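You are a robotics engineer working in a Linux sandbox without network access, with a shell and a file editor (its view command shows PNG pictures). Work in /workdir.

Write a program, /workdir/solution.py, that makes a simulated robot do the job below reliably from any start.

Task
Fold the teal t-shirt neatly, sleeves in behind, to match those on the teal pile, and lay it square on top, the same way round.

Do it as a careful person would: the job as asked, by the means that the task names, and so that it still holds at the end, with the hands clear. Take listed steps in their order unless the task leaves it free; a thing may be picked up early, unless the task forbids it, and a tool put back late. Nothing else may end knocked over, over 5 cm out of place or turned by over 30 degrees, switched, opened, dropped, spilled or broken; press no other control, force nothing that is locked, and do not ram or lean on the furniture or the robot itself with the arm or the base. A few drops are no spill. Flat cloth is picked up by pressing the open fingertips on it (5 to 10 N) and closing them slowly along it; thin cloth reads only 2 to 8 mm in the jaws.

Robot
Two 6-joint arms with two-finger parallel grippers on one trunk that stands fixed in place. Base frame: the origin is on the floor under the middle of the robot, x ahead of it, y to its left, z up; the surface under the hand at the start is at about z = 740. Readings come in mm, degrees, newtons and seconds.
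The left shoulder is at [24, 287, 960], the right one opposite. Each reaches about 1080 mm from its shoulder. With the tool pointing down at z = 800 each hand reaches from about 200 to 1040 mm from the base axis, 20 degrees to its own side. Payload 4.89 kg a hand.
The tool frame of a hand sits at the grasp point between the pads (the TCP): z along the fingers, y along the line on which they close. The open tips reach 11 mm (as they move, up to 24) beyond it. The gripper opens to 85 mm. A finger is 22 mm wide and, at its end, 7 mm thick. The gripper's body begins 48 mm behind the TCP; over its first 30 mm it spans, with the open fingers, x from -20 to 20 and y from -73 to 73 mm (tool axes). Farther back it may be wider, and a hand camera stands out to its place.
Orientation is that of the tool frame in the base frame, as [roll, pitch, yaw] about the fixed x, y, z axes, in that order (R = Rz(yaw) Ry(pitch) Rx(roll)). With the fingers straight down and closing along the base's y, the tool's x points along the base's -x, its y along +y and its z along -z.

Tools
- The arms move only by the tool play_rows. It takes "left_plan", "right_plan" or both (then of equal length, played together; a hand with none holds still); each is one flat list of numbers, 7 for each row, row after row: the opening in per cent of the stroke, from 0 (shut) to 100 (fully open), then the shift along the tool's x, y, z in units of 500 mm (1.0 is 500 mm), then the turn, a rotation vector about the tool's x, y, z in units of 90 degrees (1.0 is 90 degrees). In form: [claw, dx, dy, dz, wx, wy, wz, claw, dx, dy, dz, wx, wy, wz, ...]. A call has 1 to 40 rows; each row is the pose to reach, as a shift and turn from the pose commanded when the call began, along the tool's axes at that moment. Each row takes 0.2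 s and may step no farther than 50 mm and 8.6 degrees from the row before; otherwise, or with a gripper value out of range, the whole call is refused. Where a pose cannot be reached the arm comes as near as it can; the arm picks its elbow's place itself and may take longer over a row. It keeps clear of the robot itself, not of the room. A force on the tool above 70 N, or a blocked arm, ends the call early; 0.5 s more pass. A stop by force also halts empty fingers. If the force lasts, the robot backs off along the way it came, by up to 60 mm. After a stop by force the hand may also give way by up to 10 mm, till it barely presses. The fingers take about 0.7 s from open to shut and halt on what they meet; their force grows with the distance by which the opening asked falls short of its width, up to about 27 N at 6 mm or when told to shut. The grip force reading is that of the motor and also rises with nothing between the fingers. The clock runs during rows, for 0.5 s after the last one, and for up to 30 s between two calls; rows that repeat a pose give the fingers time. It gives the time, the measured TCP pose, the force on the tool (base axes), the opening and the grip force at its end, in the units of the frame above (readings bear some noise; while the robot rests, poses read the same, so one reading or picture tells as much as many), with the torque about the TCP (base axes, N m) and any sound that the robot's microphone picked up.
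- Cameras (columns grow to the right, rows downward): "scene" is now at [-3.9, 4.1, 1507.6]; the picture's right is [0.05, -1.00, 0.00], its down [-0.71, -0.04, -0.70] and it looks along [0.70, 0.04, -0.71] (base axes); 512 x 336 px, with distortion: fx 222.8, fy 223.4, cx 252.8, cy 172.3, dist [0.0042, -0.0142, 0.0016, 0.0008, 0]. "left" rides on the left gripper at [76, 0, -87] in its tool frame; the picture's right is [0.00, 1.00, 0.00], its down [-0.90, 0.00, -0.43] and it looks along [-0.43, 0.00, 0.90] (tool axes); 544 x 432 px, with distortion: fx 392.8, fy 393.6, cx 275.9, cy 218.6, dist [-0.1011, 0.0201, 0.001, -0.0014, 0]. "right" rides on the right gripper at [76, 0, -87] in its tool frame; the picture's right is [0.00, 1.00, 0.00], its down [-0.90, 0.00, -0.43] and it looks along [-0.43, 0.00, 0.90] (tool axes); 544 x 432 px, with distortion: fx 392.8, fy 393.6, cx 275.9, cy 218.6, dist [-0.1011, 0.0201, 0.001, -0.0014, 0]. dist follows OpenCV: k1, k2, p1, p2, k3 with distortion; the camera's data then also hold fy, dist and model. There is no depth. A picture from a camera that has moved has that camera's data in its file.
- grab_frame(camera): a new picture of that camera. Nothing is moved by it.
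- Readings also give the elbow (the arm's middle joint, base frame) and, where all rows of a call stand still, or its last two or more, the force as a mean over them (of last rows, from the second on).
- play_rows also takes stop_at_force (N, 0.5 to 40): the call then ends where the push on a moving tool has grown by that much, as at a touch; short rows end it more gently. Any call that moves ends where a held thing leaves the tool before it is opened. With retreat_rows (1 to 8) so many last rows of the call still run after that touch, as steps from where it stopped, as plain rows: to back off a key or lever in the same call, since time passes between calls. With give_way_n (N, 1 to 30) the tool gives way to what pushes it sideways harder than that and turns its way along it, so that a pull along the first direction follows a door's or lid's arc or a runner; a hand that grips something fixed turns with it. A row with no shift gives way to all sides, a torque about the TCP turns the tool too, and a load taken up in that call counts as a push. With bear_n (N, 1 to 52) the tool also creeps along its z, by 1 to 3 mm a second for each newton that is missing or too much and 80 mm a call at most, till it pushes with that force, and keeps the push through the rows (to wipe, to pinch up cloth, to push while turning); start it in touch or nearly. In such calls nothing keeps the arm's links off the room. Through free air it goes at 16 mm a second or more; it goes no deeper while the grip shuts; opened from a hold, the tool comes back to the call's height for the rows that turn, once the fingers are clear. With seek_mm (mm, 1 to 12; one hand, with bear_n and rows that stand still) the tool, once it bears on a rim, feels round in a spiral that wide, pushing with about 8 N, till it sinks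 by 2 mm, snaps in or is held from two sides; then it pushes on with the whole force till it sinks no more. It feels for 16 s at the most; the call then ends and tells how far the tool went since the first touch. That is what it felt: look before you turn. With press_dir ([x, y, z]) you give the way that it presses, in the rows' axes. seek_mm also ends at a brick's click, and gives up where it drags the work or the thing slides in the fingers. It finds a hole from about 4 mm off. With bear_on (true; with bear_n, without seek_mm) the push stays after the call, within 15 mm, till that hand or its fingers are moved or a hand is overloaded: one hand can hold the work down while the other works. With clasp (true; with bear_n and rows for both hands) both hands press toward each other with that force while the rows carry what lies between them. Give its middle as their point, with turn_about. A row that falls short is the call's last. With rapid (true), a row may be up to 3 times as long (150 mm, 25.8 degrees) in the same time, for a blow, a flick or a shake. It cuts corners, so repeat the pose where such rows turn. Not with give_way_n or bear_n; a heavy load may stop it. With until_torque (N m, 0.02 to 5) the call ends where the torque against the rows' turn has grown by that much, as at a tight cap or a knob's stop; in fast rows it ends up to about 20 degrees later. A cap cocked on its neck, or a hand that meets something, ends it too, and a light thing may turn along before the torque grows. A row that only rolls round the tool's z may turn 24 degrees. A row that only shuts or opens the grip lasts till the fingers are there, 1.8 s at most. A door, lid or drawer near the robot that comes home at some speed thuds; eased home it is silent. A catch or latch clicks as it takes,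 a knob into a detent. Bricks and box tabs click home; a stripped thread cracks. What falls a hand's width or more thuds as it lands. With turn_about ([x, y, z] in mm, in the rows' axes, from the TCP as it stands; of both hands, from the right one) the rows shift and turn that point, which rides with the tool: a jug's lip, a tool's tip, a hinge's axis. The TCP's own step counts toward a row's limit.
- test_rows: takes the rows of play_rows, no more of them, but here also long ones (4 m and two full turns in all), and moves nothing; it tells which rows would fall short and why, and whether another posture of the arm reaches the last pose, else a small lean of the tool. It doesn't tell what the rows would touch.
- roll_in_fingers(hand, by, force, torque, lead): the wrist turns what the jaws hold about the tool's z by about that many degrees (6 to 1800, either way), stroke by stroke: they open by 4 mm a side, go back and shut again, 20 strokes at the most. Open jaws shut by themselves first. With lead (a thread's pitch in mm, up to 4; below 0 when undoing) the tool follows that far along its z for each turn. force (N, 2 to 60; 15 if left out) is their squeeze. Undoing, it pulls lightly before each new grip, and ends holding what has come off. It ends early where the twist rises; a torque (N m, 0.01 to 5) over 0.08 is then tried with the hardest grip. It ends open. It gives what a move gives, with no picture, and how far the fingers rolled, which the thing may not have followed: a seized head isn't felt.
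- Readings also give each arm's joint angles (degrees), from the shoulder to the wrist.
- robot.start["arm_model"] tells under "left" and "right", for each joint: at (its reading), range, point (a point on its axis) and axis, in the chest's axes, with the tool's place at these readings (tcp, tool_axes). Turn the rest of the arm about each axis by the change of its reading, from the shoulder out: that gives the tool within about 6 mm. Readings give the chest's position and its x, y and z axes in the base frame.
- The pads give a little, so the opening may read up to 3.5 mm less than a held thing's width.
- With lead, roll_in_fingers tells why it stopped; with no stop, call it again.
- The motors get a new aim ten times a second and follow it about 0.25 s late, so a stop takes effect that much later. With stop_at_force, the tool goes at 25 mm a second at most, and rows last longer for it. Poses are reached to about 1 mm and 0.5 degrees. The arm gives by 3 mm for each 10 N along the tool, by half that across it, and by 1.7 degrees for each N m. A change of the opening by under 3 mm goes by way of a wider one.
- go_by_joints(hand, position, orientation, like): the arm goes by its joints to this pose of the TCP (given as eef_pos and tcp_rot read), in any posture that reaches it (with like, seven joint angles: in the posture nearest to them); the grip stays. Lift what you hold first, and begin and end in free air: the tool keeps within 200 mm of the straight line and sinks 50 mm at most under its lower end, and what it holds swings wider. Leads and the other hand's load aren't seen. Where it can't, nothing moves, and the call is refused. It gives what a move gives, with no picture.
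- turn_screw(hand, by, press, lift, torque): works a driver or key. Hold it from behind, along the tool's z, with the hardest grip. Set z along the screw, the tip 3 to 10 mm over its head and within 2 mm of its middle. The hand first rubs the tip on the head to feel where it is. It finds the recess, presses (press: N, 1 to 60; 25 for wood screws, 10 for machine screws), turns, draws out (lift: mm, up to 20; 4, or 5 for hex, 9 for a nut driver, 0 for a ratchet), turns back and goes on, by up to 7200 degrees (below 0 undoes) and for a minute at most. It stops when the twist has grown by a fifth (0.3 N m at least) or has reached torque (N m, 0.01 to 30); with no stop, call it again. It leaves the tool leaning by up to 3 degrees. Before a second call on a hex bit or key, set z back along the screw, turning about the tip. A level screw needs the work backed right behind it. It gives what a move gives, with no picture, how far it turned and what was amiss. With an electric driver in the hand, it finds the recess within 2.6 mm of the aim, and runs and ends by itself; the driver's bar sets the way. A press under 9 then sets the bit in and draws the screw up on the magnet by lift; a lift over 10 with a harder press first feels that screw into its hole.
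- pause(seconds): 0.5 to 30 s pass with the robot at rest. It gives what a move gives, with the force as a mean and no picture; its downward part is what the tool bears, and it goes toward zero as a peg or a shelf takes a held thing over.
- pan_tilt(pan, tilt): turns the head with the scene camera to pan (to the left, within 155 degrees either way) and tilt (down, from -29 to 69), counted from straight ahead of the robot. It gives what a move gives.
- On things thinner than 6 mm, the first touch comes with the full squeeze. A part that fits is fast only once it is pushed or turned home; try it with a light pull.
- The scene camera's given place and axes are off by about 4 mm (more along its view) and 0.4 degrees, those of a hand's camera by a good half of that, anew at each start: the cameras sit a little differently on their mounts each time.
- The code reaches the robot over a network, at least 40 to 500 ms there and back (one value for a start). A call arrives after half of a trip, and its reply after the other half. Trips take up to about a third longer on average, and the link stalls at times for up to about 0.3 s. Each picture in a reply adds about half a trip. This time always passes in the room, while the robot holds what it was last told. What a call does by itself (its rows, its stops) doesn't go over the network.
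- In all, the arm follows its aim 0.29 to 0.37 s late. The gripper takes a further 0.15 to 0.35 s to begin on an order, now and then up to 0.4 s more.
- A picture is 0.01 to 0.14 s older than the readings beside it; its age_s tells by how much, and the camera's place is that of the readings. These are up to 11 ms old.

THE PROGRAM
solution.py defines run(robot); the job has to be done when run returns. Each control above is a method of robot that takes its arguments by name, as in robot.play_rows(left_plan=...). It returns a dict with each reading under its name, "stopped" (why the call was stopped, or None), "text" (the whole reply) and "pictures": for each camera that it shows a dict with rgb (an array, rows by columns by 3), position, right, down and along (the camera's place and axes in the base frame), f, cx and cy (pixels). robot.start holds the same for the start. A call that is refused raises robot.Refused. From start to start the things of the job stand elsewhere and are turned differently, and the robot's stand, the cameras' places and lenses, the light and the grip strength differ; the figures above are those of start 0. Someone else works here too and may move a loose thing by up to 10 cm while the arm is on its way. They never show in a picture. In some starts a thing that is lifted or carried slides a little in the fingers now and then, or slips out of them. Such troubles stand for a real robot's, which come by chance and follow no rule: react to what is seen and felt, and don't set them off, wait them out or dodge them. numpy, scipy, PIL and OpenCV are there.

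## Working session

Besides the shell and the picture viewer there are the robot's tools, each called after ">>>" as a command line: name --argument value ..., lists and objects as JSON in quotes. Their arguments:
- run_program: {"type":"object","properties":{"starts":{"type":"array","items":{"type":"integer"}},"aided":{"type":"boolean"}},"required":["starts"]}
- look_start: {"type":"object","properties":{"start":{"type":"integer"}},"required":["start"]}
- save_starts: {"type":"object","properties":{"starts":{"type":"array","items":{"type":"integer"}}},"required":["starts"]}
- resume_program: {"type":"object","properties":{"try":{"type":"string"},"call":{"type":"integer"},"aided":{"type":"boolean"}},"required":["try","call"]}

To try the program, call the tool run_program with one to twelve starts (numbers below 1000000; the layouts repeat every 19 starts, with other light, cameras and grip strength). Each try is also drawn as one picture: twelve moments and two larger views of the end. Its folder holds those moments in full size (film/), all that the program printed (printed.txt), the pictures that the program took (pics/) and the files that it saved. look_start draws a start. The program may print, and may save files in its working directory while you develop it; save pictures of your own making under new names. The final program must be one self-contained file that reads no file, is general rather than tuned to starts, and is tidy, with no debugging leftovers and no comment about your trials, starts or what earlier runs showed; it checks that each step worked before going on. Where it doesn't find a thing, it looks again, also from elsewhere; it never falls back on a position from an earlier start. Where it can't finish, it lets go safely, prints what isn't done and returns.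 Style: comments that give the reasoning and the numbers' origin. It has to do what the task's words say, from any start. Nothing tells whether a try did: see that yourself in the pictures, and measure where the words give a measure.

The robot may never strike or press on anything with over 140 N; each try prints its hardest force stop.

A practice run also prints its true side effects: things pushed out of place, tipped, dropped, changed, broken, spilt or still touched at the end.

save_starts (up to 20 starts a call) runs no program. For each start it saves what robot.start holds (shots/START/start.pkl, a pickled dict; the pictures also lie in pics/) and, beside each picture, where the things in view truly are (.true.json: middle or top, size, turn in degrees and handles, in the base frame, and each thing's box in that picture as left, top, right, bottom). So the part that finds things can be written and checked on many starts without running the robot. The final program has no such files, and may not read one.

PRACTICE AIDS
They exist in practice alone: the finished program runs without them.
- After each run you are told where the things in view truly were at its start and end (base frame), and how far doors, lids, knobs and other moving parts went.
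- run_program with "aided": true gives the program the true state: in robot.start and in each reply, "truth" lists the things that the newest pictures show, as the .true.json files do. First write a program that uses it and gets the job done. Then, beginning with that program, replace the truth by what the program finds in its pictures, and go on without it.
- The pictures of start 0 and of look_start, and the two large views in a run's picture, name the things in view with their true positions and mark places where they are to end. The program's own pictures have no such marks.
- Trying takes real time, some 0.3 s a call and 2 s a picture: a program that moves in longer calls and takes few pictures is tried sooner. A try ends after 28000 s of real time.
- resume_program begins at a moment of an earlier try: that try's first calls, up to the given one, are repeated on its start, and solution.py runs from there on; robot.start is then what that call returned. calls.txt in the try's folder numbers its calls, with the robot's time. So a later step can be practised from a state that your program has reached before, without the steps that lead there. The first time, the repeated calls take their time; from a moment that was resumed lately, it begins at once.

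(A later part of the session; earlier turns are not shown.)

```bash
cd /workdir; cat src/see.py
```

```text
# ---------------------------------------------------------------- top views
# Pictures are projected onto a level plane and read as a map of the table, 2.5 mm to the cell.
CELL = 2.5
MAP_X, MAP_Y = (450.0, 1350.0), (-850.0, 1000.0)
GRID = np.stack(np.meshgrid(np.arange(MAP_X[1], MAP_X[0], -CELL), np.arange(MAP_Y[1], MAP_Y[0], -CELL),
                            indexing="ij"), -1)


def to_xy(col_row):
    col_row = np.asarray(col_row, float)
    return np.stack([MAP_X[1] - CELL * col_row[..., 1], MAP_Y[1] - CELL * col_row[..., 0]], -1)


def to_cell(xy):
    xy = np.asarray(xy, float)
    return np.stack([(MAP_Y[1] - xy[..., 1]) / CELL, (MAP_X[1] - xy[..., 0]) / CELL], -1)


def within(point, radius):
    return np.linalg.norm(GRID - point, axis=-1) < radius


def sample(image, points):
    cells = to_cell(points)
    return ndimage.map_coordinates(np.asarray(image, "f4"), [cells[..., 1], cells[..., 0]], order=1)


def project(pic, points):
    """Columns and rows of points in a picture; -999 for those far out of view."""
    rel = np.asarray(points, float) - pic["position"]
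    depth = rel @ np.asarray(pic["along"])
    safe = np.maximum(depth, 1.0)
    x, y = rel @ np.asarray(pic["right"]) / safe, rel @ np.asarray(pic["down"]) / safe
    k1, k2, p1, p2, k3 = pic.get("dist", np.zeros(5))
    r2 = x * x + y * y
    gain = 1 + r2 * (k1 + r2 * (k2 + r2 * k3))
    u = pic["cx"] + pic["f"] * (x * gain + 2 * p1 * x * y + p2 * (r2 + 2 * x * x))
    v = pic["cy"] + pic.get("fy", pic["f"]) * (y * gain + p1 * (r2 + 2 * y * y) + 2 * p2 * x * y)
    behind = (depth <= 1) | (r2 > 2.5)
    return np.where(behind, -999, u).astype("f4"), np.where(behind, -999, v).astype("f4")


def hues(rgb):
    """Green against red and blue against green, each free of brightness."""
    rgb = cv2.GaussianBlur(np.asarray(rgb, "f4"), (0, 0), 0.7)
    r, g, b = rgb[..., 0], rgb[..., 1], rgb[..., 2]
    return (g - r) / (g + r + 12), (b - g) / (b + g + 12)


def unhidden(camera, pic, poses, opening):
    """The part of a picture that shows neither an arm nor the camera's own fingers."""
    free = np.zeros(pic["rgb"].shape[:2], "u1")
    free[2:-2, 2:-2] = 1
    for hand in HANDS:
        if hand == camera:
            shift = (85 - opening) * 1.7  # pixels that each finger comes in as the jaws close
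            finger = np.array([(0, 355), (85 + shift, 262), (148 + shift, 255), (152 + shift, 325),
                               (112 + shift, 432), (0, 432)])
            cv2.fillPoly(free, [finger.astype("i4"), (finger * [-1, 1] + [550, 0]).astype("i4")], 0)
            continue
        for ball in Arm(hand, poses[hand]).balls():
            ray = ball[:3] - pic["position"]
            if ray @ pic["along"] < 0.3 * np.linalg.norm(ray):
                continue
            across = unit(cross(ray, pic["right"]))
            rim = along(np.arange(0, 360, 30.0)).T @ np.array([across, unit(cross(ray, across))])
            u, v = project(pic, ball[:3] + rim * (ball[3] * 1.15 + 8))
            if (u > -999).sum() > 2:
                cv2.fillConvexPoly(free, cv2.convexHull(np.c_[u, v][u > -999].astype("i4")), 0)
    return free


def from_above(pics, height):
    """One top view of the plane at this height, and its teal cells; each cell comes from the nearest, steepest view."""
    points = np.dstack([GRID, np.full(GRID.shape[:2], height)]).astype("f4")
    view, best = np.zeros((*GRID.shape[:2], 3), "u1"), np.zeros(GRID.shape[:2])
    cloth = np.zeros(GRID.shape[:2], bool)
    for pic in pics:
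        u, v = project(pic, points)
        rel = pic["position"] - points
        worth = pic["f"] * rel[..., 2] / np.sum(rel ** 2, -1) * cv2.remap(pic["free"], u, v, cv2.INTER_NEAREST)
        better = worth > best
        view[better] = cv2.remap(pic["rgb"], u, v, cv2.INTER_LINEAR)[better]
        cloth[better] = cv2.remap(pic["teal"] * np.uint8(255), u, v, cv2.INTER_LINEAR)[better] > 127
        best[better] = worth[better]
    return view, cloth


def blobs(mask, least_area):
    """The mask's connected parts with their holes filled, largest first."""
    mask = cv2.morphologyEx(mask.astype("u1"), cv2.MORPH_OPEN, np.ones((3, 3), "u1"))
    mask = ndimage.binary_fill_holes(cv2.morphologyEx(mask, cv2.MORPH_CLOSE, np.ones((3, 3), "u1")))
    labels, count = ndimage.label(mask)
    found = [labels == k for k in range(1, count + 1) if (labels == k).sum() * CELL ** 2 > least_area]
    return sorted(found, key=lambda m: -m.sum())


def outline(mask):
    contours = cv2.findContours(mask.astype("u1"), cv2.RETR_EXTERNAL, cv2.CHAIN_APPROX_NONE)[0]
    return to_xy(max(contours, key=cv2.contourArea)[:, 0])


def edge_from(mask, start, direction):
    """How far the cloth goes on from `start` in a direction."""
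    steps = np.arange(0.0, 700.0)
    return float(steps[np.argmax(sample(mask, start + steps[:, None] * direction) < 0.5)])


def fit_line(u, v):
    """v as a straight function of u, unswayed by a few stray points; and the typical miss."""
    keep = np.ones(len(u), bool)
    for _ in range(4):
        line = np.polyfit(u[keep], v[keep], 1)
        miss = np.abs(np.polyval(line, u) - v)
        keep = miss <= max(3.0, np.percentile(miss, 70))
    return line, float(np.percentile(miss, 85))


# ---------------------------------------------------------------- the print and the pile
# The chest print is a pale double ring, 68 to 84 mm in radius. It tells front from back and marks the chest's middle.
PRINT_SEEN = 0.15  # a whole ring scores 0.3 or more, plain cloth about 0


def ink_of(view, cloth):
    """How much each cell inside the cloth's outline is paler than teal (0 to 1)."""
    body = ndimage.binary_fill_holes(cv2.morphologyEx(cloth.astype("u1"), cv2.MORPH_CLOSE, np.ones((5, 5), "u1")))
    body = cv2.erode(body.astype("u1"), np.ones((5, 5), "u1"))
    return (np.clip((0.14 - hues(view)[0]) / 0.12, 0, 1) * body).astype("f4")


def print_scores(view, cloth, cell=CELL):
    """For each cell, the ink on a ring round it less the ink just outside that ring."""
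    radius = cell * np.hypot(*np.mgrid[-45:46, -45:46])
    ring, beyond = (radius >= 68) & (radius <= 84), (radius >= 92) & (radius <= 106)
    kernel = (ring / ring.sum() - beyond / beyond.sum()).astype("f4")
    return cv2.filter2D(ink_of(view, cloth), -1, kernel, borderType=cv2.BORDER_CONSTANT)


def find_print(view, cloth, where=True):
    """The print's middle, or None."""
    scores = print_scores(view, cloth) * where
    row, col = np.unravel_index(np.argmax(scores), scores.shape)
    if scores[row, col] < PRINT_SEEN:
        return None
    weight = np.maximum(scores - 0.75 * scores[row, col], 0) * within(GRID[row, col], 20)
    return (GRID * weight[..., None]).sum((0, 1)) / weight.sum()


def ring_share(view, cloth, middle):
    """The share of the print's ring that lies where it belongs; a flap over it or a pleat through it lowers that."""
    spokes = middle + along(np.arange(0, 360, 5.0)).T[:, None] * np.arange(68, 92, 1.5)[:, None]
    return float((sample(ink_of(view, cloth), spokes).max(1) > 0.3).mean())


def fit_pile(view, cloth, where):
    """The frame of the pile's top shirt, or None: its print gives the place, its three straight edges the pose."""
    solid = cv2.GaussianBlur(ndimage.binary_fill_holes(cloth).astype("f4"), (0, 0), 1.5)
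    down, over = np.linspace(-160, 90, 14), np.linspace(-110, 110, 10)

    def misfit(guess, middle):
        """About -0.8 with teal just inside the edges and none just outside; their rounding hides the last few mm."""
        frame, total = Frame(guess[:2], guess[2]), 0.0
        for gap in (-5, 5):
            side, end = PILE_SIDE - 7 + gap, PILE_END - 4 + gap
            rim = np.vstack([frame.at(down, side), frame.at(down, -side), frame.at(-end, over)])
            total += np.sign(gap) * sample(solid, rim).mean()
        return total + 2e-4 * np.sum((frame.at(-PRINT_BACK, 0) - middle) ** 2)

    for _ in range(2):  # the loose shirt may show its print too
        middle = find_print(view, cloth, where)
        if middle is None:
            break
        first = min((np.r_[middle + PRINT_BACK * along(yaw), yaw] for yaw in range(-44, 45, 2)),
                    key=lambda guess: misfit(guess, middle))
        simplex = first + np.vstack([np.zeros(3), np.diag([4, 4, 1.5])])
        best = optimize.minimize(misfit, first, args=(middle,), method="Nelder-Mead",
                                 options={"initial_simplex": simplex, "xatol": 0.2})
        if best.fun < -0.25:
            return Frame(best.x[:2], best.x[2])
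        where = where & ~within(middle, 150)
    return None


# ---------------------------------------------------------------- the loose shirt's shape
def near_any(point, others):
    return any(np.linalg.norm(point - other) < 80 for other in others)


def straight_edge(way, sense):
    """The straight edge with which a stretch of outline begins, and the turn at its end (positive: a corner)."""
    far, last = np.linalg.norm(way - way[0], axis=1), 1
    for end in range(20, len(way) // 2, 3):
        chord = unit(way[end] - way[0])
        if np.abs((way[:end] - way[0]) @ [-chord[1], chord[0]]).max() > 14 + 0.03 * far[end]:
            break
        last = end if far[end] > far[last] else last
    beyond = way[(last + 40) % len(way)] - way[last]
    return {"length": far[last], "end": way[last], "bend": sense * wrap(heading(beyond) - heading(way[last] - way[0]))}


def corners(mask):
    """The outline's sharp outward corners. Those between the longest straight edges, the hem's, come first."""
    rim = outline(mask)
    poly = cv2.approxPolyDP(rim.astype("f4")[:, None], 13.0, True)[:, 0].astype(float)
    if np.sum(poly[:, 0] * np.roll(poly[:, 1], -1) - poly[:, 1] * np.roll(poly[:, 0], -1)) < 0:
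        rim = rim[::-1]
    found = []
    for point in poly:
        ring = np.roll(rim, -np.argmin(np.linalg.norm(rim - point, axis=1)), axis=0)
        ways = {-1: np.roll(ring[::-1], 1, axis=0), 1: ring}
        legs = [heading(way[np.argmax(np.linalg.norm(way - point, axis=1) > 80)] - point) for way in ways.values()]
        angle = (legs[0] - legs[1]) % 360
        if 28 < angle < 118:
            edges = [straight_edge(way, sense) for sense, way in ways.items()]
            found.append({"at": point, "angle": angle, "edges": edges, "run": min(e["length"] for e in edges)})
    return sorted(found, key=lambda c: -c["run"])


def hem_pair(mask, held):
    """Both hem corners, or None: a straight edge about as long as the hem (465), between two outward turns.

    A corner that was just held lies drawn out to a point, and the hem beside it may be gathered.
    """
    for corner in corners(mask):
        for edge in corner["edges"]:
            square = corner["angle"] > 70 and edge["bend"] > 55
            if near_any(corner["at"], held):
                fits = corner["angle"] < 70 and edge["bend"] > 30 and edge["length"] > 400
            elif near_any(edge["end"], held):
                fits = square and edge["length"] > 365
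            else:
                fits = square and edge["length"] > 400 and corner["run"] > 200
            if fits and edge["length"] < 500:
                return corner["at"], edge["end"]
    return None


def tip_near(mask, point):
    """A place inside the cloth's tip next to this point, deep enough for both fingers; and the way that it points."""
    cells = GRID[mask]
    near = cells[np.linalg.norm(cells - point, axis=1) < 90]
    out = unit(point - near.mean(0))
    reach = near @ out
    return near[reach > reach.max() - 8].mean(0) - 17 * out, out


def flat_shape(view, mask):
    """If the shirt lies open, print up and collar to the right: a frame at the print along its sides. Else None."""
    middle, cells = find_print(view, mask), GRID[mask]
    if middle is None:
        return None
    # Most of the cloth lies on the hem's side of the print.
    frame = Frame(middle, max(np.arange(0, 360, 3), key=lambda a: ((middle - cells[::7]) @ along(a)).clip(100).mean()))
    for _ in range(3):
        hem = np.median([edge_from(mask, frame.at(0, v), -frame.basis[0]) for v in (-90, 0, 90)])
        if hem < HEM_DROP - 85:
            return None
        u = np.linspace(45 - hem, -110, 16)
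        sides = [fit_line(u, np.array([s * edge_from(mask, frame.at(q, 0), s * frame.basis[1]) for q in u]))[0]
                 for s in (1, -1)]
        frame = Frame(middle, frame.yaw + np.degrees(np.arctan((sides[0][0] + sides[1][0]) / 2)))
    length = hem + np.percentile(frame.of(cells)[:, 0], 99.8)
    left, right = (np.polyval(side, -250) for side in sides)
    LOG.say("shape", frame.origin, *np.round([frame.yaw, length, hem, left, right]))
    # The outer parts may be turned under or hang over the table's edge: they end up behind anyway.
    whole = 570 < length < 730 and 330 < left - right < 500 and min(left, -right) > 110
    return frame if whole and abs(wrap(frame.yaw + 90)) < 25 else None


def halved_shape(view, mask):
    """If the shirt lies neatly halved, collar away: a frame at the print, and the distances to fold and collar."""
    middle = find_print(view, mask)
    if middle is None:
        return None
    frame, v = Frame(middle, 0), np.linspace(-160, 160, 17)
    for _ in range(2):
        (slope, fold), rough = fit_line(v, np.array([edge_from(mask, frame.at(0, q), -frame.basis[0]) for q in v]))
        frame = Frame(middle, frame.yaw + np.degrees(np.arctan(slope)))
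    top = np.median([edge_from(mask, frame.at(0, q), frame.basis[0]) for q in np.linspace(-75, 75, 7)])
    width = sum(edge_from(mask, frame.at(-70, 0), s * frame.basis[1]) for s in (1, -1))
    LOG.say("half", frame.origin, *np.round([frame.yaw, fold, top, rough, width]))
    neat = abs(frame.yaw) < 15 and abs(fold - HEM_FOLD) < 24 and 205 < top < 275 and rough < 15 and width > 340
    return (frame, fold, top) if neat else None
```

```bash
cd /workdir; cat src/job.py
```

```text
# ---------------------------------------------------------------- the job
def look_poses(y):
    """Both hand cameras side by side over the table round this y, the arms clear of each other."""
    return {"left": nearest_pose("left", [670, max(y + 190, 60), 1240], 0),
            "right": nearest_pose("right", [650, min(y - 190, -20), 1240], 0)}


def over(xy):
    """The right hand's camera, which looks ahead of its fingers, over this place."""
    return {"left": nearest_pose("left", [670, 240, 1240], 0),
            "right": nearest_pose("right", [xy[0] - 130, xy[1] + 20, 1240], 0)}


def aside(hand):
    return {hand: nearest_pose(hand, [520, 480 * SIDE[hand], 1150], 0)}


class Job:
    def __init__(self, robot):
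        self.arms = Arms(robot)
        self.view = None       # the latest top view
        self.held = []         # where the hands last let go of the cloth
        self.pile = None       # the pile's frame as it lies now
        self.home = None       # where the pile belongs, while it is away from there
        self.covered = False   # whether the shirt may lie on the pile
        self.k = START()  # LOG

    def time_left(self):
        return PATIENCE - self.arms.now["time"]

    # ------------------------------------------------------------ looking
    def survey(self, cameras=("left", "right", "scene"), height=TABLE + 8):
        """The loose shirt's cells in a new top view, or None."""
        pics = [self.arms.picture(camera) for camera in cameras]
        self.view, cloth = from_above(pics, height)
        LOG.keep("look", pics); LOG.true()
        # Seen at table height the pile's top looks a little larger; beyond it, to the right, is the wall.
        u, v = np.moveaxis(self.pile.of(GRID), -1, 0)
        cloth &= (GRID[..., 0] > EDGE - 15) & ~((np.abs(u) < PILE_END + 50) & (v < PILE_SIDE + 15))
        found = blobs(cloth, 25000)  # half of what the shirt covers as a heap
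        return found[0] if found else None

    def find_shirt(self, height=TABLE + 8):
        """Look from where the hands are, and from other places along the table if the shirt does not show."""
        for y in (None, -60, 200, 500):
            if y is not None:
                self.arms.plan().to(look_poses(y)).play()
            mask = self.survey(height=height)
            if mask is not None:
                return mask
        raise Setback("the shirt is not in view")

    def look_over(self, xy, height):
        """The teal cells of the right camera's top view of a place."""
        self.arms.plan().grip(85).to(over(xy)).play()
        pic = self.arms.picture("right")
        LOG.keep("over", [pic]); LOG.true()
        self.view, cloth = from_above([pic], height)
        return cloth

    def find_pile(self):
        """Look where the bare pile was last seen, else search from the table's right end."""
        first = np.array([820.0, -480.0]) if self.pile is None else self.pile.origin
        for shift in ((0, 0), (0, 90), (-70, 30), (70, 30), (0, 260)):
            cloth = self.look_over(first + shift, PILE_TOP)
            pile = fit_pile(self.view, cloth, within(first + shift, 350))
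            LOG.say("pile", pile and (pile.origin, round(pile.yaw, 1)))
            if pile:
                self.pile = pile
                return
        raise Setback("the pile is not in view")

    def look_at_top(self):
        """The shirt on the pile: its print's middle, and the sides on which cloth sticks out."""
        pile = self.pile
        for shift in ((0, 0), (-40, 60)):
            cloth = self.look_over(pile.origin + shift, PILE_TOP + 14)
            middle = find_print(self.view, cloth, within(pile.origin, 260))
            LOG.image("top", self.view, [], [pile.at(np.array([186, 186, -186, -186]), np.array([143, -143, -143, 143]))])
            if middle is not None and ring_share(self.view, cloth, middle) > 0.88:
                u, v = pile.of(GRID[blobs(cloth & within(pile.origin, 450), 0)[0]]).T
                # 30 mm allow for bulging folds and the lower shirt's offset; on the right the shirt overhangs at first.
                beyond = {"left": v > PILE_SIDE + 30, "right": v < -PILE_SIDE - 40,
                          "end": (np.abs(u) > PILE_END + 32) & (np.abs(v) < PILE_SIDE + 30)}
                LOG.say("  top", pile.of(middle), {side: int(cells.sum() * CELL ** 2) for side, cells in beyond.items()})
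                return middle, [side for side, cells in beyond.items() if cells.sum() * CELL ** 2 > 1200]
        raise Setback("the print does not lie smooth on the pile")

    def hanging(self):
        """What the head camera sees below the hands: length, width at half of it, and whether the print shows."""
        pic = self.arms.picture("scene")
        left, right = self.arms.tip("left"), self.arms.tip("right")
        across, down = np.meshgrid(np.arange(-500, 500, 4.0), np.arange(-40, 860, 4.0))
        points = (left + right) / 2 + across[..., None] * unit(right - left) - down[..., None] * [0, 0, 1]
        u, v = project(pic, points)
        view = cv2.remap(pic["rgb"], u, v, cv2.INTER_LINEAR)
        cloth = cv2.remap(pic["teal"].astype("u1"), u, v, cv2.INTER_NEAREST) > 0
        cloth &= (np.abs(across) < np.linalg.norm(left - right) / 2 + 60) & (points[..., 2] > TABLE - 10)
        LOG.image("hang", view); LOG.keep("hang", (pic, left, right)); LOG.true()
        found = blobs(cloth, 5000)
        if not found:
            raise Setback("nothing hangs from the hands")
        length = down[found[0]].max()
        width = 4.0 * found[0][np.argmin(np.abs(down[:, 0] - length / 2))].sum()
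        score = print_scores(view, found[0], 4.0).max()
        LOG.say("  hang", length, width, round(score, 2))
        return length, width, score > PRINT_SEEN / 2  # this camera's coarse picture weakens the ring

    # ------------------------------------------------------------ gripping and carrying
    def grips(self, points, closing, opening, floor=TABLE, slack=90, turn=0.0):
        """Poses for pinching at these points that keep the arms apart, there and on the way down; or None."""
        inner = min(points, key=lambda h: points[h][0])
        options = [[(cost, hand, pose) for cost, pose in
                    pinch_poses(hand, points[hand], closing[hand], opening, floor, slack, turn, hand == inner)[:20]]
                   for hand in points]
        for choice in sorted(itertools.product(*options), key=lambda c: sum(o[0] for o in c)):
            poses = {hand: pose for _, hand, pose in choice}
            if all(gap_of({h: backed(poses[h], by) if h in poses else self.arms.pose(h) for h in HANDS}) > 22
                   for by in (0, 110)):
                return poses
        return None

    def pinch(self, poses, opening):
        """Press the open tips on the cloth with 7 N and close them slowly along it."""
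        arms = self.arms
        if poses is None:
            raise Setback("the hands cannot reach the cloth")
        LOG.say("pinch", poses)
        plan = arms.plan(poses).grip(opening).to({h: backed(p, 110) for h, p in poses.items()})
        plan.back(-60).back(-34, step=14).play()  # the last 16 mm are felt
        # A row that only moves the fingers would wait for them; a 1 mm rock keeps the closing even.
        plan = arms.plan(poses).wait(4)
        still = dict(plan.at)
        for n, width in enumerate([*np.linspace(opening, 0, 12)[1:], 0, 0, 0]):
            plan.grip(width).to({h: p + [*(1.2 * (1 - n % 2) * axes(p)[:, 0]), 0, 0, 0] for h, p in still.items()})
        plan.wait(1).play(bear_n=7)
        LOG.say("  shut", [(arms.tip(h), arms.width(h), arms.grip_force(h)) for h in poses])
        for _ in range(2):  # fingers that halted on the ridge with little force get a new run at it
            weak = [h for h in poses if arms.grip_force(h) < 14 and arms.width(h) > 1]
            if weak:
                plan = arms.plan(weak)
                for hand in weak:
                    plan.grip(arms.width(hand) + 3.5, [hand])
                plan.wait(1).grip(0).wait(1).play(bear_n=5)
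                LOG.say("  again", [(h, arms.width(h), arms.grip_force(h)) for h in weak])
        self.check(poses)

    def check(self, hands=HANDS):
        for hand in hands:
            if not self.arms.holds(hand):
                raise Setback("the %s hand holds no cloth" % hand)

    def let_go(self, then):
        """Open halfway, so as not to sweep the cloth aside, draw back and go to the poses `then`."""
        LOG.say("  let go", [(self.arms.tip(h), self.arms.width(h), self.arms.grip_force(h)) for h in HANDS])
        self.held = [self.arms.tip(h)[:2] for h in HANDS]
        self.arms.plan().grip(42).wait(1).back(70, step=25).grip(85).back(50).to(then).play()

    def lift(self, hold, goal, first, step=46.0):
        """Lift what both hands hold by `first`, then carry it to `goal` while it turns to face the robot."""
        up = np.array([*hold.mid[:2], TABLE + first])
        way = hold.way(up, goal, 2 + int(abs(wrap(90 - hold.line)) // 15), (hold.line, 90.0))
        self.arms.plan().to(hold.at(up, hold.line), *way, step=step, ease=2).play()
        self.check()

    def hang_up(self, goal, widest, first=130):
        """Lift what both hands hold and part the hands till it pulls with 3 N: that shakes out its pleats."""
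        arms, hold = self.arms, Hold(self.arms)
        hold.half *= 0.95
        self.lift(hold, goal, first)
        plan = arms.plan()
        plan.to({h: shifted(p, [0, SIDE[h] * (widest / 2 - hold.half)]) for h, p in plan.at.items()})
        plan.play(stop_at_force=3)
        self.check()
        hold = Hold(arms)
        LOG.say("  taut", round(2 * hold.half))
        hold.half -= 4
        return hold

    def lay(self, hold, y, start, end, length, height=35.0):
        """Let the hanging cloth down so that it lands at x = start and is drawn out to x = end."""
        top = [hold.farthest(start, y, TABLE + length + 10), y, TABLE + length + 10]
        self.arms.plan().to(hold.at(top), ease=2).to(*hold.way(top, [end, y, TABLE + height]), ease=2).play()

    def put_down(self):
        """Lay whatever is still held on the free part of the table and let go."""
        arms = self.arms
        held = [h for h in HANDS if arms.holds(h)]
        if len(held) == 2:
            hold = Hold(arms)
            self.lift(hold, [800, 230, HIGH], max(hold.mid[2] - TABLE, 210))
            self.lay(hold, 230, 1000, 630, 450)
        elif held:
            hand, other = held[0], OTHER[held[0]]
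            yaw, tip = float(np.clip(arms.pose(hand)[3], -90, 90)), arms.tip(hand)
            arms.plan([other]).grip(85).back(60).to(aside(other)).play()
            # Drawn out along the table, the shirt offers two far-apart ends next.
            way = [[*tip[:2], max(tip[2], 1000)], [760, 20, HIGH], [760, 480 if hand == "left" else 300, TABLE + 50]]
            arms.plan([hand]).to(*({hand: nearest_pose(hand, p, yaw)} for p in way), ease=2).play()
        self.let_go(look_poses(150))

    # ------------------------------------------------------------ opening the shirt out
    def choices(self, mask):
        """Pairs of places to lift the shirt by, the most promising first.

        Lifted by its two ends, a heap lets a hem corner fall free. Lifted by that corner and the far end,
        it shows the whole hem.
        """
        rim, pair = outline(mask), hem_pair(mask, self.held)
        if pair:
            yield "hem", pair
        for corner in corners(mask):
            if corner["run"] > 170 and not near_any(corner["at"], self.held):
                for point in self.held:
                    if np.linalg.norm(point - corner["at"]) > 480:
                        yield "corner", (corner["at"], rim[np.argmin(np.linalg.norm(rim - point, axis=1))])
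                yield "corner", (corner["at"], rim[np.argmax(np.linalg.norm(rim - corner["at"], axis=1))])
        longest = heading(np.linalg.eigh(np.cov(GRID[mask].T))[1][:, 1])
        for turn in (0, 20, -20, 45, -45, 70, -70, 90):
            reach = rim @ along(longest + turn)
            ends = [rim[np.argmax(reach)], rim[np.argmin(reach)]]
            if not all(near_any(end, self.held) for end in ends):  # the same grips would change nothing
                yield "ends", ends

    def grips_at_tips(self, mask, ends):
        """Poses that pinch the cloth's tips at both ends, each across the way that it points; or None."""
        tips = sorted((tip_near(mask, end) for end in ends), key=lambda t: -t[0][1])
        for (left, left_out), (right, right_out) in (tips, tips[::-1]):
            turn = wrap(90 - heading(left - right))
            if abs(turn) < 125:
                closing = {"left": heading(left_out) + 90, "right": heading(right_out) + 90}
                poses = self.grips({"left": left, "right": right}, closing, 50, turn=turn)
                if poses:
                    return poses
        return None

    def open_out(self, mask):
        """Lift the shirt once and lay it down more open."""
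        kind = poses = None
        for kind, ends in self.choices(mask):
            poses = self.grips_at_tips(mask, ends)
            if poses:
                break
        LOG.image(kind, self.view, [tip_of(p) for p in (poses or {}).values()], [outline(mask)])
        self.pinch(poses, 50)
        # A wide hang needs the room on the left, away from the pile. 860 is more than the shirt's diagonal.
        hold = self.hang_up([820, 0, HIGH + 20] if kind == "hem" else [820, 200, HIGH], 860)
        length, width, _ = self.hanging()
        if 380 < 2 * hold.half < 500 and length > 570 and width > 370:  # it hangs by the hem, at full size
            self.lay_across(hold)
        else:
            self.lay(hold, 200, 1000, 630, length)
            self.let_go(look_poses(200))

    def lay_across(self, hold):
        """From the hang by the hem, lay the shirt print up across the table: it is longer than the reach is deep."""
        arms = self.arms
        # The shoulders land on the table; the left hand keeps its hem corner, in front of the table's edge.
        self.lay(hold, 0, 925, 370, 645, height=90)
        self.check(["left"])
        arms.plan(["right"]).grip(60).wait(1).grip(85).back(100).to({"right": look_poses(200)["right"]}).play()
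        mask = self.survey(("right", "scene"))
        if mask is None:
            raise Setback("the shoulders are not in view")
        # The right hand takes the shoulder on the same side: the far corner in line with the left hand.
        rim = outline(mask)
        rim = rim[rim[:, 0] > rim[:, 0].max() - 110]
        shoulder = rim[np.argmax(rim @ [0.7, 1] - 1e3 * (rim[:, 1] > arms.tip("left")[1] + 5))] - [22, 20]
        while not pinch_poses("right", shoulder, 110, 50, slack=30) and shoulder[0] > EDGE + 60:
            shoulder[0] -= 12
        LOG.image("shoulder", self.view, [shoulder])
        self.pinch(self.grips({"right": shoulder}, {"right": 110}, 50, turn=-90), 50)
        y = max(self.pile.origin[1] + 610, 100.0)  # the collar stays 100 mm clear of the pile
        hold = self.hang_up([820, y, HIGH], 720, first=260)
        # The face that trails comes to lie on top.
        print_faces_robot = self.hanging()[2]
        self.lay(hold, y, *((570, 1020) if print_faces_robot else (1065, 590)), 450)
        self.let_go(look_poses(y))

    # ------------------------------------------------------------ folding
    def fold_hem(self, mask, frame):
        """Lift the shirt by its middle line, turn it, and draw it toward the robot: the hem half ends underneath."""
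        arms, points = self.arms, {}
        # The line through the middles between shoulder and hem, on either side, corrects the sides' heading.
        left, right = (edge_from(mask, frame.at(0, v), frame.basis[0]) - edge_from(mask, frame.at(0, v), -frame.basis[0])
                       for v in (130, -130))
        slant = np.clip(np.degrees(np.arctan((left - right) / 2 / 260)), -6, 6)
        line = Frame(frame.at(-HEM_FOLD, 0), frame.yaw - slant)
        for hand in HANDS:
            out = SIDE[hand] * line.basis[1]
            reach = min(edge_from(mask, line.origin, out) - 18, 180)
            while reach > 60 and ((line.origin + reach * out)[0] < EDGE + 16
                                  or not pinch_poses(hand, line.origin + reach * out, line.yaw, 50, slack=10)):
                reach -= 5
            points[hand] = line.origin + reach * out
        LOG.image("flat", self.view, points.values(), [outline(mask)])
        self.pinch(self.grips(points, dict.fromkeys(HANDS, line.yaw), 50, slack=20, turn=90), 50)
        hold = Hold(arms)
        hold.half += 4  # keeps the fold taut
        y = BENCH + line.of(hold.mid[:2])[1]
        # The halves are 345 long. Going down at 45 degrees lays them without a drag or a pleat, and the fold
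        # falls some 28 mm beyond the tips, just inside the table's edge.
        top = [hold.farthest(966, y, TABLE + 345), y, TABLE + 345]
        self.lift(hold, [top[0] - 25, y, TABLE + 410], 390, step=36)
        plan = arms.plan().to(hold.at(top), step=24, ease=1)
        plan.to(*hold.way(top, [EDGE + 46, y, TABLE + 28]), step=32, ease=2).play()
        self.check()
        self.let_go(look_poses(BENCH - 60))

    def find_halved(self):
        self.arms.plan().to(look_poses(BENCH - 60)).play()
        mask = self.find_shirt(TABLE + 12)
        shape = halved_shape(self.view, mask)
        if not shape:
            LOG.image("badhalf", self.view)
            raise Setback("the first fold is not neat")
        return shape

    def pinch_side(self, frame, v, fold, floor, opening):
        """Pinch a side's fold line at the first fold and near the shoulder, where the hem still lies under it."""
        points = {"left": frame.at(18 - fold, v), "right": frame.at(min(178, HEM_DROP - 2 * fold - 28), v)}
        LOG.image("half" if floor == TABLE else "side", self.view, points.values())
        self.pinch(self.grips(points, dict.fromkeys(HANDS, frame.yaw + 90), opening, floor, slack=20), opening)
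        hold = Hold(self.arms)
        hold.half += 3
        return hold

    def lay_side(self, hold, *stations):
        """Carry a side's fold line through stations (u, v, height) over the pile, and let it go at the last."""
        line = self.pile.yaw + 180
        places = [np.array([*self.pile.at(u, v), PILE_TOP + height]) for u, v, height in stations]
        way = hold.way(hold.mid, places[0], 3, (hold.line, line))
        for start, end in zip(places[:-2], places[1:-1]):
            way += hold.way(start, end, 3, (line, line))
        self.arms.plan().to(*way, step=30, ease=2).play()
        self.check()
        self.arms.plan().to(*hold.way(*places[-2:], 3, (line, line)), step=24, ease=2).play()
        self.check()
        self.let_go(over(self.pile.origin))

    def fold_right(self, frame, fold, top):
        """Draw the shirt onto the pile by its right fold line; the flap and its sleeve hang and end underneath."""
        hold = self.pinch_side(frame, -SIDE_FOLD, fold, TABLE, 44)
        u = frame.of(hold.mid[:2])[0] - (top - fold) / 2  # centres the shirt's length on the pile
        here = self.pile.of(hold.mid[:2])
        # Flap and sleeve are 225 long. The left side trails on the table, which keeps the first fold shut.
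        # The shirt ends a little to the right, so that its left fold line lies well on the pile.
        end = -146 if self.k % 3 else -130
        self.covered = True
        self.lay_side(hold, (here[0], here[1] - 30, 190), (u, end + 235, 245), (u, end, 28))

    def fold_left(self, middle, fold):
        """Peel the left side up and inward till its flap hangs free, then lay it back over the flap."""
        pile = self.pile
        v = min(SIDE_FOLD, PILE_SIDE - 15 - pile.of(middle)[1])
        hold = self.pinch_side(Frame(middle, pile.yaw), v, fold, PILE_TOP, 54 if self.k % 3 else 44)
        u, v = pile.of(hold.mid[:2])
        # Any higher and the right fold, 268 away, would lift too. The way back draws the shirt to the middle.
        self.lay_side(hold, (u, max(v - 210, -92), 205), (u, PILE_SIDE - 19, 28))

    # ------------------------------------------------------------ moving the pile
    def drag_pile(self, goal):
        """Press on the middle of the bare pile with 12 N and slide it; its shirts cling together and go as one."""
        arms = self.arms
        for _ in range(4):
            shift = goal - self.pile.origin
            if np.linalg.norm(shift) < 15:
                return
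            pose = np.array([*self.pile.origin, PILE_TOP + tip_depth(85) + 5, self.pile.yaw + 90, 0, 0])
            arms.plan(["right"]).grip(85).to({"right": backed(pose, 90)}).back(-90, step=24, ease=1).play()
            plan = arms.plan(["right"]).wait(4)
            plan.to({"right": shifted(pose, shift + 3 * unit(shift))}, step=20, ease=2).wait(1).play(bear_n=12)
            self.pile = Frame(arms.tip("right")[:2], self.pile.yaw)
            arms.plan(["right"]).back(90, step=24).play()
            self.find_pile()
        raise Setback("the pile does not slide")

    def push_pile(self, shift):
        """Push the covered pile from its left side or its near end; a press on top would only slide the shirt off."""
        arms, pile = self.arms, self.pile
        du, dv = pile.basis @ shift
        inward, half, yaw = (-pile.basis[1], PILE_SIDE, 90) if -dv > du else (pile.basis[0], PILE_END, 0)
        if shift @ inward < 0.85 * np.linalg.norm(shift):  # more of a slant and the tips would skid
            shift = inward * (shift @ inward)
        # The open tips skim the table to meet the lowest shirt, on a line through the pile's middle.
        # A slight lean keeps the fingers off the shirt on top.
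        lean, depth = 14.0, tip_depth(85)
        s, c = np.sin(np.radians(lean)), np.cos(np.radians(lean))
        touch = pile.origin - shift * (half - 2) / (shift @ inward) - inward * (11 * c + depth * s)
        pose = np.array([*touch, TABLE + 3 + 11 * s + depth * c, pile.yaw + yaw, *(lean * inward)])
        start = shifted(pose, -38 * unit(shift))
        arms.plan(["right"]).grip(85).to({"right": backed(start, 150)}).back(-100).back(-50, step=16).play()
        arms.plan(["right"]).to({"right": shifted(pose, shift)}, step=16, ease=3).wait(1).play()
        self.pile = Frame(pile.origin + shift, pile.yaw)
        arms.plan(["right"]).to({"right": shifted(pose, shift - 20 * inward)}).back(130, step=30).play()

    def push_home(self):
        """Push the covered pile back to its place. The print rides on it and shows how far it has come."""
        def seen_print():
            cloth = self.look_over(self.pile.origin, PILE_TOP + 14)
            LOG.image("home", self.view)
            return find_print(self.view, cloth, within(self.pile.origin, 350))

        for _ in range(3):
            origin, before = self.pile.origin, seen_print()
            du, dv = self.pile.basis @ (self.home - origin)
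            if max(du, -dv) < 22:
                break
            self.push_pile(self.home - origin)
            after = seen_print()
            if before is not None and after is not None:
                self.pile = Frame(origin + after - before, self.pile.yaw)
            LOG.say("  pushed", self.pile.origin, self.home)
        if np.linalg.norm(self.home - self.pile.origin) > 45:
            print("Not done: the pile is not back in its place.")

    def take_off(self):
        """Carry a shirt that lies on or against the pile back to the free table."""
        arms, pile = self.arms, self.pile
        arms.plan().grip(85).to(look_poses(pile.origin[1] + 200)).play()
        self.view, cloth = from_above([arms.picture(camera) for camera in HANDS], TABLE + 25)
        found = blobs(cloth & (GRID[..., 0] > EDGE), 25000)
        LOG.image("takeoff", self.view)
        if len(found) == 1:  # shirt and pile show as one
            rim = outline(found[0])
            end = rim[np.argmax(pile.of(rim)[:, 1])]
            on_table = pile.of(end)[1] > PILE_SIDE + 90
            point, floor = (tip_near(found[0], end)[0], TABLE) if on_table else (pile.at(-60, 60), PILE_TOP)
            arms.plan(["right"]).to(aside("right")).play()
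            self.pinch(self.grips({"left": point}, {"left": 60}, 50, floor), 50)
            self.put_down()
        self.find_pile()
        self.covered = False

    # ------------------------------------------------------------ the whole job
    def attempt(self):
        """From any state to the folded shirt on the pile."""
        if self.covered:
            self.take_off()
        else:
            self.find_pile()
        if self.home is not None:
            self.drag_pile(self.home)
            self.home = None
        self.arms.plan().to(look_poses(150 if self.held else -60)).play()
        while True:
            mask = self.find_shirt()
            frame = flat_shape(self.view, mask)
            if frame:
                break
            if self.time_left() < 0:
                raise Setback("the shirt does not open out")
            self.open_out(mask)
        self.fold_hem(mask, frame)
        self.find_halved()
        self.find_pile()
        self.home = self.pile.origin
        self.drag_pile(STATION)
        frame, fold, top = self.find_halved()  # the pile may have nudged it
        self.fold_right(frame, fold, top)
        middle, out = self.look_at_top()
        for _ in range(2):
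            self.fold_left(middle, fold)
            middle, out = self.look_at_top()
            if "left" not in out:
                break
        if out or np.linalg.norm(middle - self.pile.at(-PRINT_BACK, 0)) > 38:
            raise Setback("the shirt does not lie square on the pile")

    def free_hands(self):
        try:
            self.put_down()
        except Setback:  # no way to lay it down: let go right here
            self.arms.plan().grip(85).wait(4).back(60).play()

    def run(self):
        self.arms.note(self.arms.robot.pan_tilt(pan=0, tilt=38))  # the head sees the table and what hangs over it
        while True:
            try:
                self.attempt()
                break
            except Setback as why:
                LOG.say("SETBACK", why)
                self.free_hands()
                # A shirt is taken off the pile again only with time enough to open it out anew.
                if self.time_left() < (170 if self.covered else 0):
                    print("Not done: %s." % why)
                    break
                print("Starting over: %s." % why)
        if self.covered:
            self.push_home()
        elif self.home is not None:
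            self.find_pile()
            self.drag_pile(self.home)


def run(robot):
    job = Job(robot)
    try:
        job.run()
    except Setback as why:
        print("Not done: %s." % why)
        try:
            job.free_hands()
        except Setback as worse:
            print("The hands could not be drawn back: %s." % worse)
```

```bash
cd /workdir; cat src/log.py src/dev.py; ls runs; ls runs/013* | head -80; cat w/dry.py; ls old
```

```text
import os, time, pickle, json
class Log:
    def __init__(self):
        self.f = None; self.t0 = time.time(); self.n = 0; self.calls = 0; self.truth = None; self.piles = {}; self.t = 0
    def say(self, *a):
        if self.f is None: self.f = open("log.txt", "w")
        np.set_printoptions(precision=1, suppress=True, linewidth=200)
        print(f"[{self.calls} t={self.t:.0f} r={time.time()-self.t0:.0f}]", *a, file=self.f, flush=True)
    def reply(self, r):
        self.calls += 1; self.t = r.get("time", self.t)
        for t in r.get("truth") or []:
            if t["name"] == "teal t-shirt": self.truth = t
            else:
                key = t["centre"][2] > 760; val = (t["centre"], t["yaw"])
                if self.piles.get(key) != val: self.piles[key] = val; self.say("   true pile", val)
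        with open("replies.txt", "a") as f:
            f.write(f"--- {self.calls}\n" + "\n".join(l for l in r["text"].split("\n") if not any(k in l for k in ("elbow", "chest", "head pan", "allow", "wrist_torque"))) + "\n")
        if r.get("stopped"): self.say("stopped:", r["stopped"][:110])
    def true(self):
        t = self.truth
        if t: self.say("   true", t["own_corners"], "neck", t["neck"], "open", t["lies_open"], "top", t["top_z"], "box", t["corners"])
    def image(self, tag, rgb, marks=(), lines=()):
        im = np.ascontiguousarray(rgb[:, :, ::-1]).copy()
        for l in lines: cv2.polylines(im, [to_cell(l).round().astype("i4")], True, (255, 255, 255), 1)
        for m in marks: cv2.circle(im, tuple(int(v) for v in to_cell(np.array(m[:2]))), 4, (0, 0, 255), 1)
        if self.truth and im.shape[:2] == GRID.shape[:2]:
            for m, c in zip(self.truth["own_corners"] + [self.truth["neck"]], "HhSsN"):
                cv2.putText(im, c, tuple(int(v) for v in to_cell(np.array(m[:2])) + [-4, 4]), 0, .4, (0, 255, 255), 1)
        self.n += 1
        cv2.imwrite(f"v{self.n:02d}_{tag}.png", im)
    def keep(self, tag, obj):
        pickle.dump((obj, self.truth), open(f"d{self.calls:03d}_{tag}.pkl", "wb"))
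LOG = Log()
def START(): return int(os.getcwd().split("start")[-1].split("_")[0])



_run = run
def run(robot):
    try: _run(robot)
    except Exception:
        import traceback
        LOG.say(traceback.format_exc()); print("EXC", traceback.format_exc().splitlines()[-1][:80])
    LOG.say("end")
002_start1
003_start0
004_start1
004_start4
004_start6
004_start7
005_start0
005_start1
005_start10
005_start11
005_start2
005_start3
005_start4
005_start5
005_start6
005_start7
005_start8
005_start9
006_start0
006_start1
006_start10
006_start11
006_start2
006_start3
006_start4
006_start5
006_start6
006_start7
006_start8
006_start9
007_start12
007_start13
007_start14
007_start15
007_start16
007_start17
007_start18
007_start19
007_start20
007_start21
007_start22
007_start23
008_start0
008_start1
008_start11
008_start2
008_start3
008_start4
008_start5
008_start7
009_start24
009_start25
009_start26
009_start27
009_start28
009_start29
009_start30
009_start31
009_start32
009_start33
009_start34
009_start35
010_start24
011_start25
012_start24
013_start36
013_start37
013_start38
013_start39
013_start40
013_start41
013_start42
013_start43
013_start44
013_start45
013_start46
013_start47
runs/013_start36:
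calls.txt
d003_over.pkl
d007_look.pkl
d012_hang.pkl
d017_look.pkl
d022_hang.pkl
d027_look.pkl
d033_hang.pkl
d037_shoulder.pkl
d042_side.pkl
d047_look.pkl
d057_look.pkl
d059_over.pkl
d064_over.pkl
d068_look.pkl
d077_over.pkl
d085_over.pkl
d097_over.pkl
d102_over.pkl
d105_look.pkl
film
film.png
log.txt
pics
printed.txt
replies.txt
solution.py
v01_ends.png
v02_hang.png
v03_corner.png
v04_hang.png
v05_hem.png
v06_hang.png
v07_shoulder.png
v08_side.png
v09_flat.png
v10_half.png
v11_fold.png
v12_top.png
v13_side.png
v14_fold.png
v15_top.png
v16_takeoff.png
v17_capped.png

runs/013_start37:
calls.txt
d003_over.pkl
d007_look.pkl
d012_hang.pkl
d017_look.pkl
d022_hang.pkl
d027_look.pkl
d033_hang.pkl
d037_shoulder.pkl
d042_side.pkl
d047_look.pkl
d058_look.pkl
d060_over.pkl
d065_over.pkl
d069_look.pkl
d077_over.pkl
d086_over.pkl
d091_over.pkl
film
film.png
log.txt
pics
printed.txt
replies.txt
solution.py
v01_ends.png
v02_hang.png
v03_corner.png
v04_hang.png
v05_hem.png
v06_hang.png
v07_shoulder.png
v08_side.png
"""Dry run with stored and synthetic top views."""
import sys,os,pickle,time,glob,numpy as np,cv2
sys.path.insert(0,'/workdir/w'); from fake import Fake
k=int(sys.argv[1]); os.makedirs(f'/tmp/dry_start{k}',exist_ok=True); os.chdir(f'/tmp/dry_start{k}'); os.system('rm -f *')
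exec(open('/workdir/solution.py').read())
L=lambda s,n: pickle.load(open(f'/workdir/runs/007_start{s}/d{n}.pkl','rb'))[0]
def real(s,n,dx=0):
    v,c=from_above(L(s,n),748); sh=int(-dx/CELL); return np.roll(v,sh,0),np.roll(c,sh,0)
def synth(poly,o,yaw):
    f=Frame(o,yaw); v=np.zeros((*GRID.shape[:2],3),'u1'); v[:]=(170,120,70)
    P=np.array(poly,float); P=np.vstack([P,P[::-1]*[1,-1]])
    cv2.fillPoly(v,[to_cell(f.at(P[:,0],P[:,1])).astype('i4')],(45,100,90)); cv2.circle(v,tuple(int(q) for q in to_cell(f.origin)),30,(210,200,170),3)
    return v,hues(v)[0]>0.05
half=[(235,77),(185,225),(-112,225)]
views=[real(15,'005_look'),real(15,'016_look'),real(15,'026_look'),real(15,'035_shoulder'),real(15,'045_look',12+8*(k%3)),*[synth(half,(710,220),4*(k%3-1))]*2]
hangs=[(350,500,False),(430,300,False),(645,450,True),(570,600,k%4>1)]
pics=dict(zip(('left','right','scene'),L(15,'005_look')))
home=[(891,-483),(815,-584),(861,-474)][k%3]; pyaw=[3,-1,-4][k%3]
def survey(self,cameras=None,height=0,tag=''):
    self.view,cloth=views.pop(0)
    u,v=np.moveaxis(self.pile.of(GRID),-1,0); cloth=cloth&(GRID[...,0]>570)&~((abs(u)<235)&(v<158))&(GRID[...,1]>-310)
    return blobs(cloth,25000)[0]
def fp(self):
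    self.arms.plan().grip(85).to(over(home if self.pile is None else self.pile.origin)).play()
    if self.pile is None: self.pile=Frame(home,pyaw)
def lo(self,xy,height):
    self.arms.plan().grip(85).to(over(xy)).play()
    self.view,c=synth([(235,77),(205,134),(-112,134)],self.pile.at(-66,-10),self.pile.yaw); return c
Job.look_over=lo
Job.survey=survey; Job.hanging=lambda s: hangs.pop(0); Job.find_pile=fp
op=Arms.play
def gap_between(a,b): return float((np.linalg.norm(a[:,None,:3]-b[None,:,:3],axis=2)-a[:,None,3]-b[None,:,3]).min())
def play(self,rows,**o):
    n=len(next(iter(rows.values()))); worst=[1e9,0,0,1e9,1e9,0]
    for i in range(n if 'stop_at_force' not in o else 1):
        P={h:rows[h][i][0] if h in rows else self.pose(h) for h in HANDS}; A={h:Arm(h,p) for h,p in P.items()}
        B={h:a.balls() for h,a in A.items()}
        worst=[min(worst[0],gap_between(*B.values())),max(worst[1],*(a.span for a in A.values())),max(worst[2],*(abs(a.roll) for a in A.values())),min(worst[3],*((b[:,2]-b[:,3]).min() for b in B.values())),
               min(worst[4],(B['right'][B['right'][:,0]>300][:,1]-B['right'][B['right'][:,0]>300][:,3]).min()-home[1]),max(worst[5],*(np.hypot(*p[4:]) for p in P.values()))]
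        if os.environ.get('V') and LOG.calls>=int(os.environ['V']): LOG.say('      ',*[f'{tip_of(p).round()} {p[3:].round()}' for p in P.values()],round(gap_between(*B.values())))
    LOG.say('   !!' if worst[0]<40 or worst[1]>803 or worst[2]>150 or worst[4]<-195 else '     ',n,'gap/span/roll/low/wall/lean',np.array(worst).round())
    if 'stop_at_force' in o:
        d=np.linalg.norm(self.tip('left')-self.tip('right')); tgt=[530,610,445,580][4-len(hangs)]
        rows={h:[(self.pose(h)+np.r_[unit(r[-1][0][:3]-self.pose(h)[:3])*min(45,(tgt-d)/2),0,0,0],0)] for h,r in rows.items()}; o={}
    return op(self,rows,**o)
Arms.play=play
r=Fake(lambda c,s:pics[c]); r.s['left_grasp_force']=r.s['right_grasp_force']=25
t=time.time(); run(r); print('cpu',round(time.time()-t,1))
base0.py
core.py
e1.py
e2.py
e3.py
e4.py
exp.py
geo.py
job.py
log.py
see.py
```

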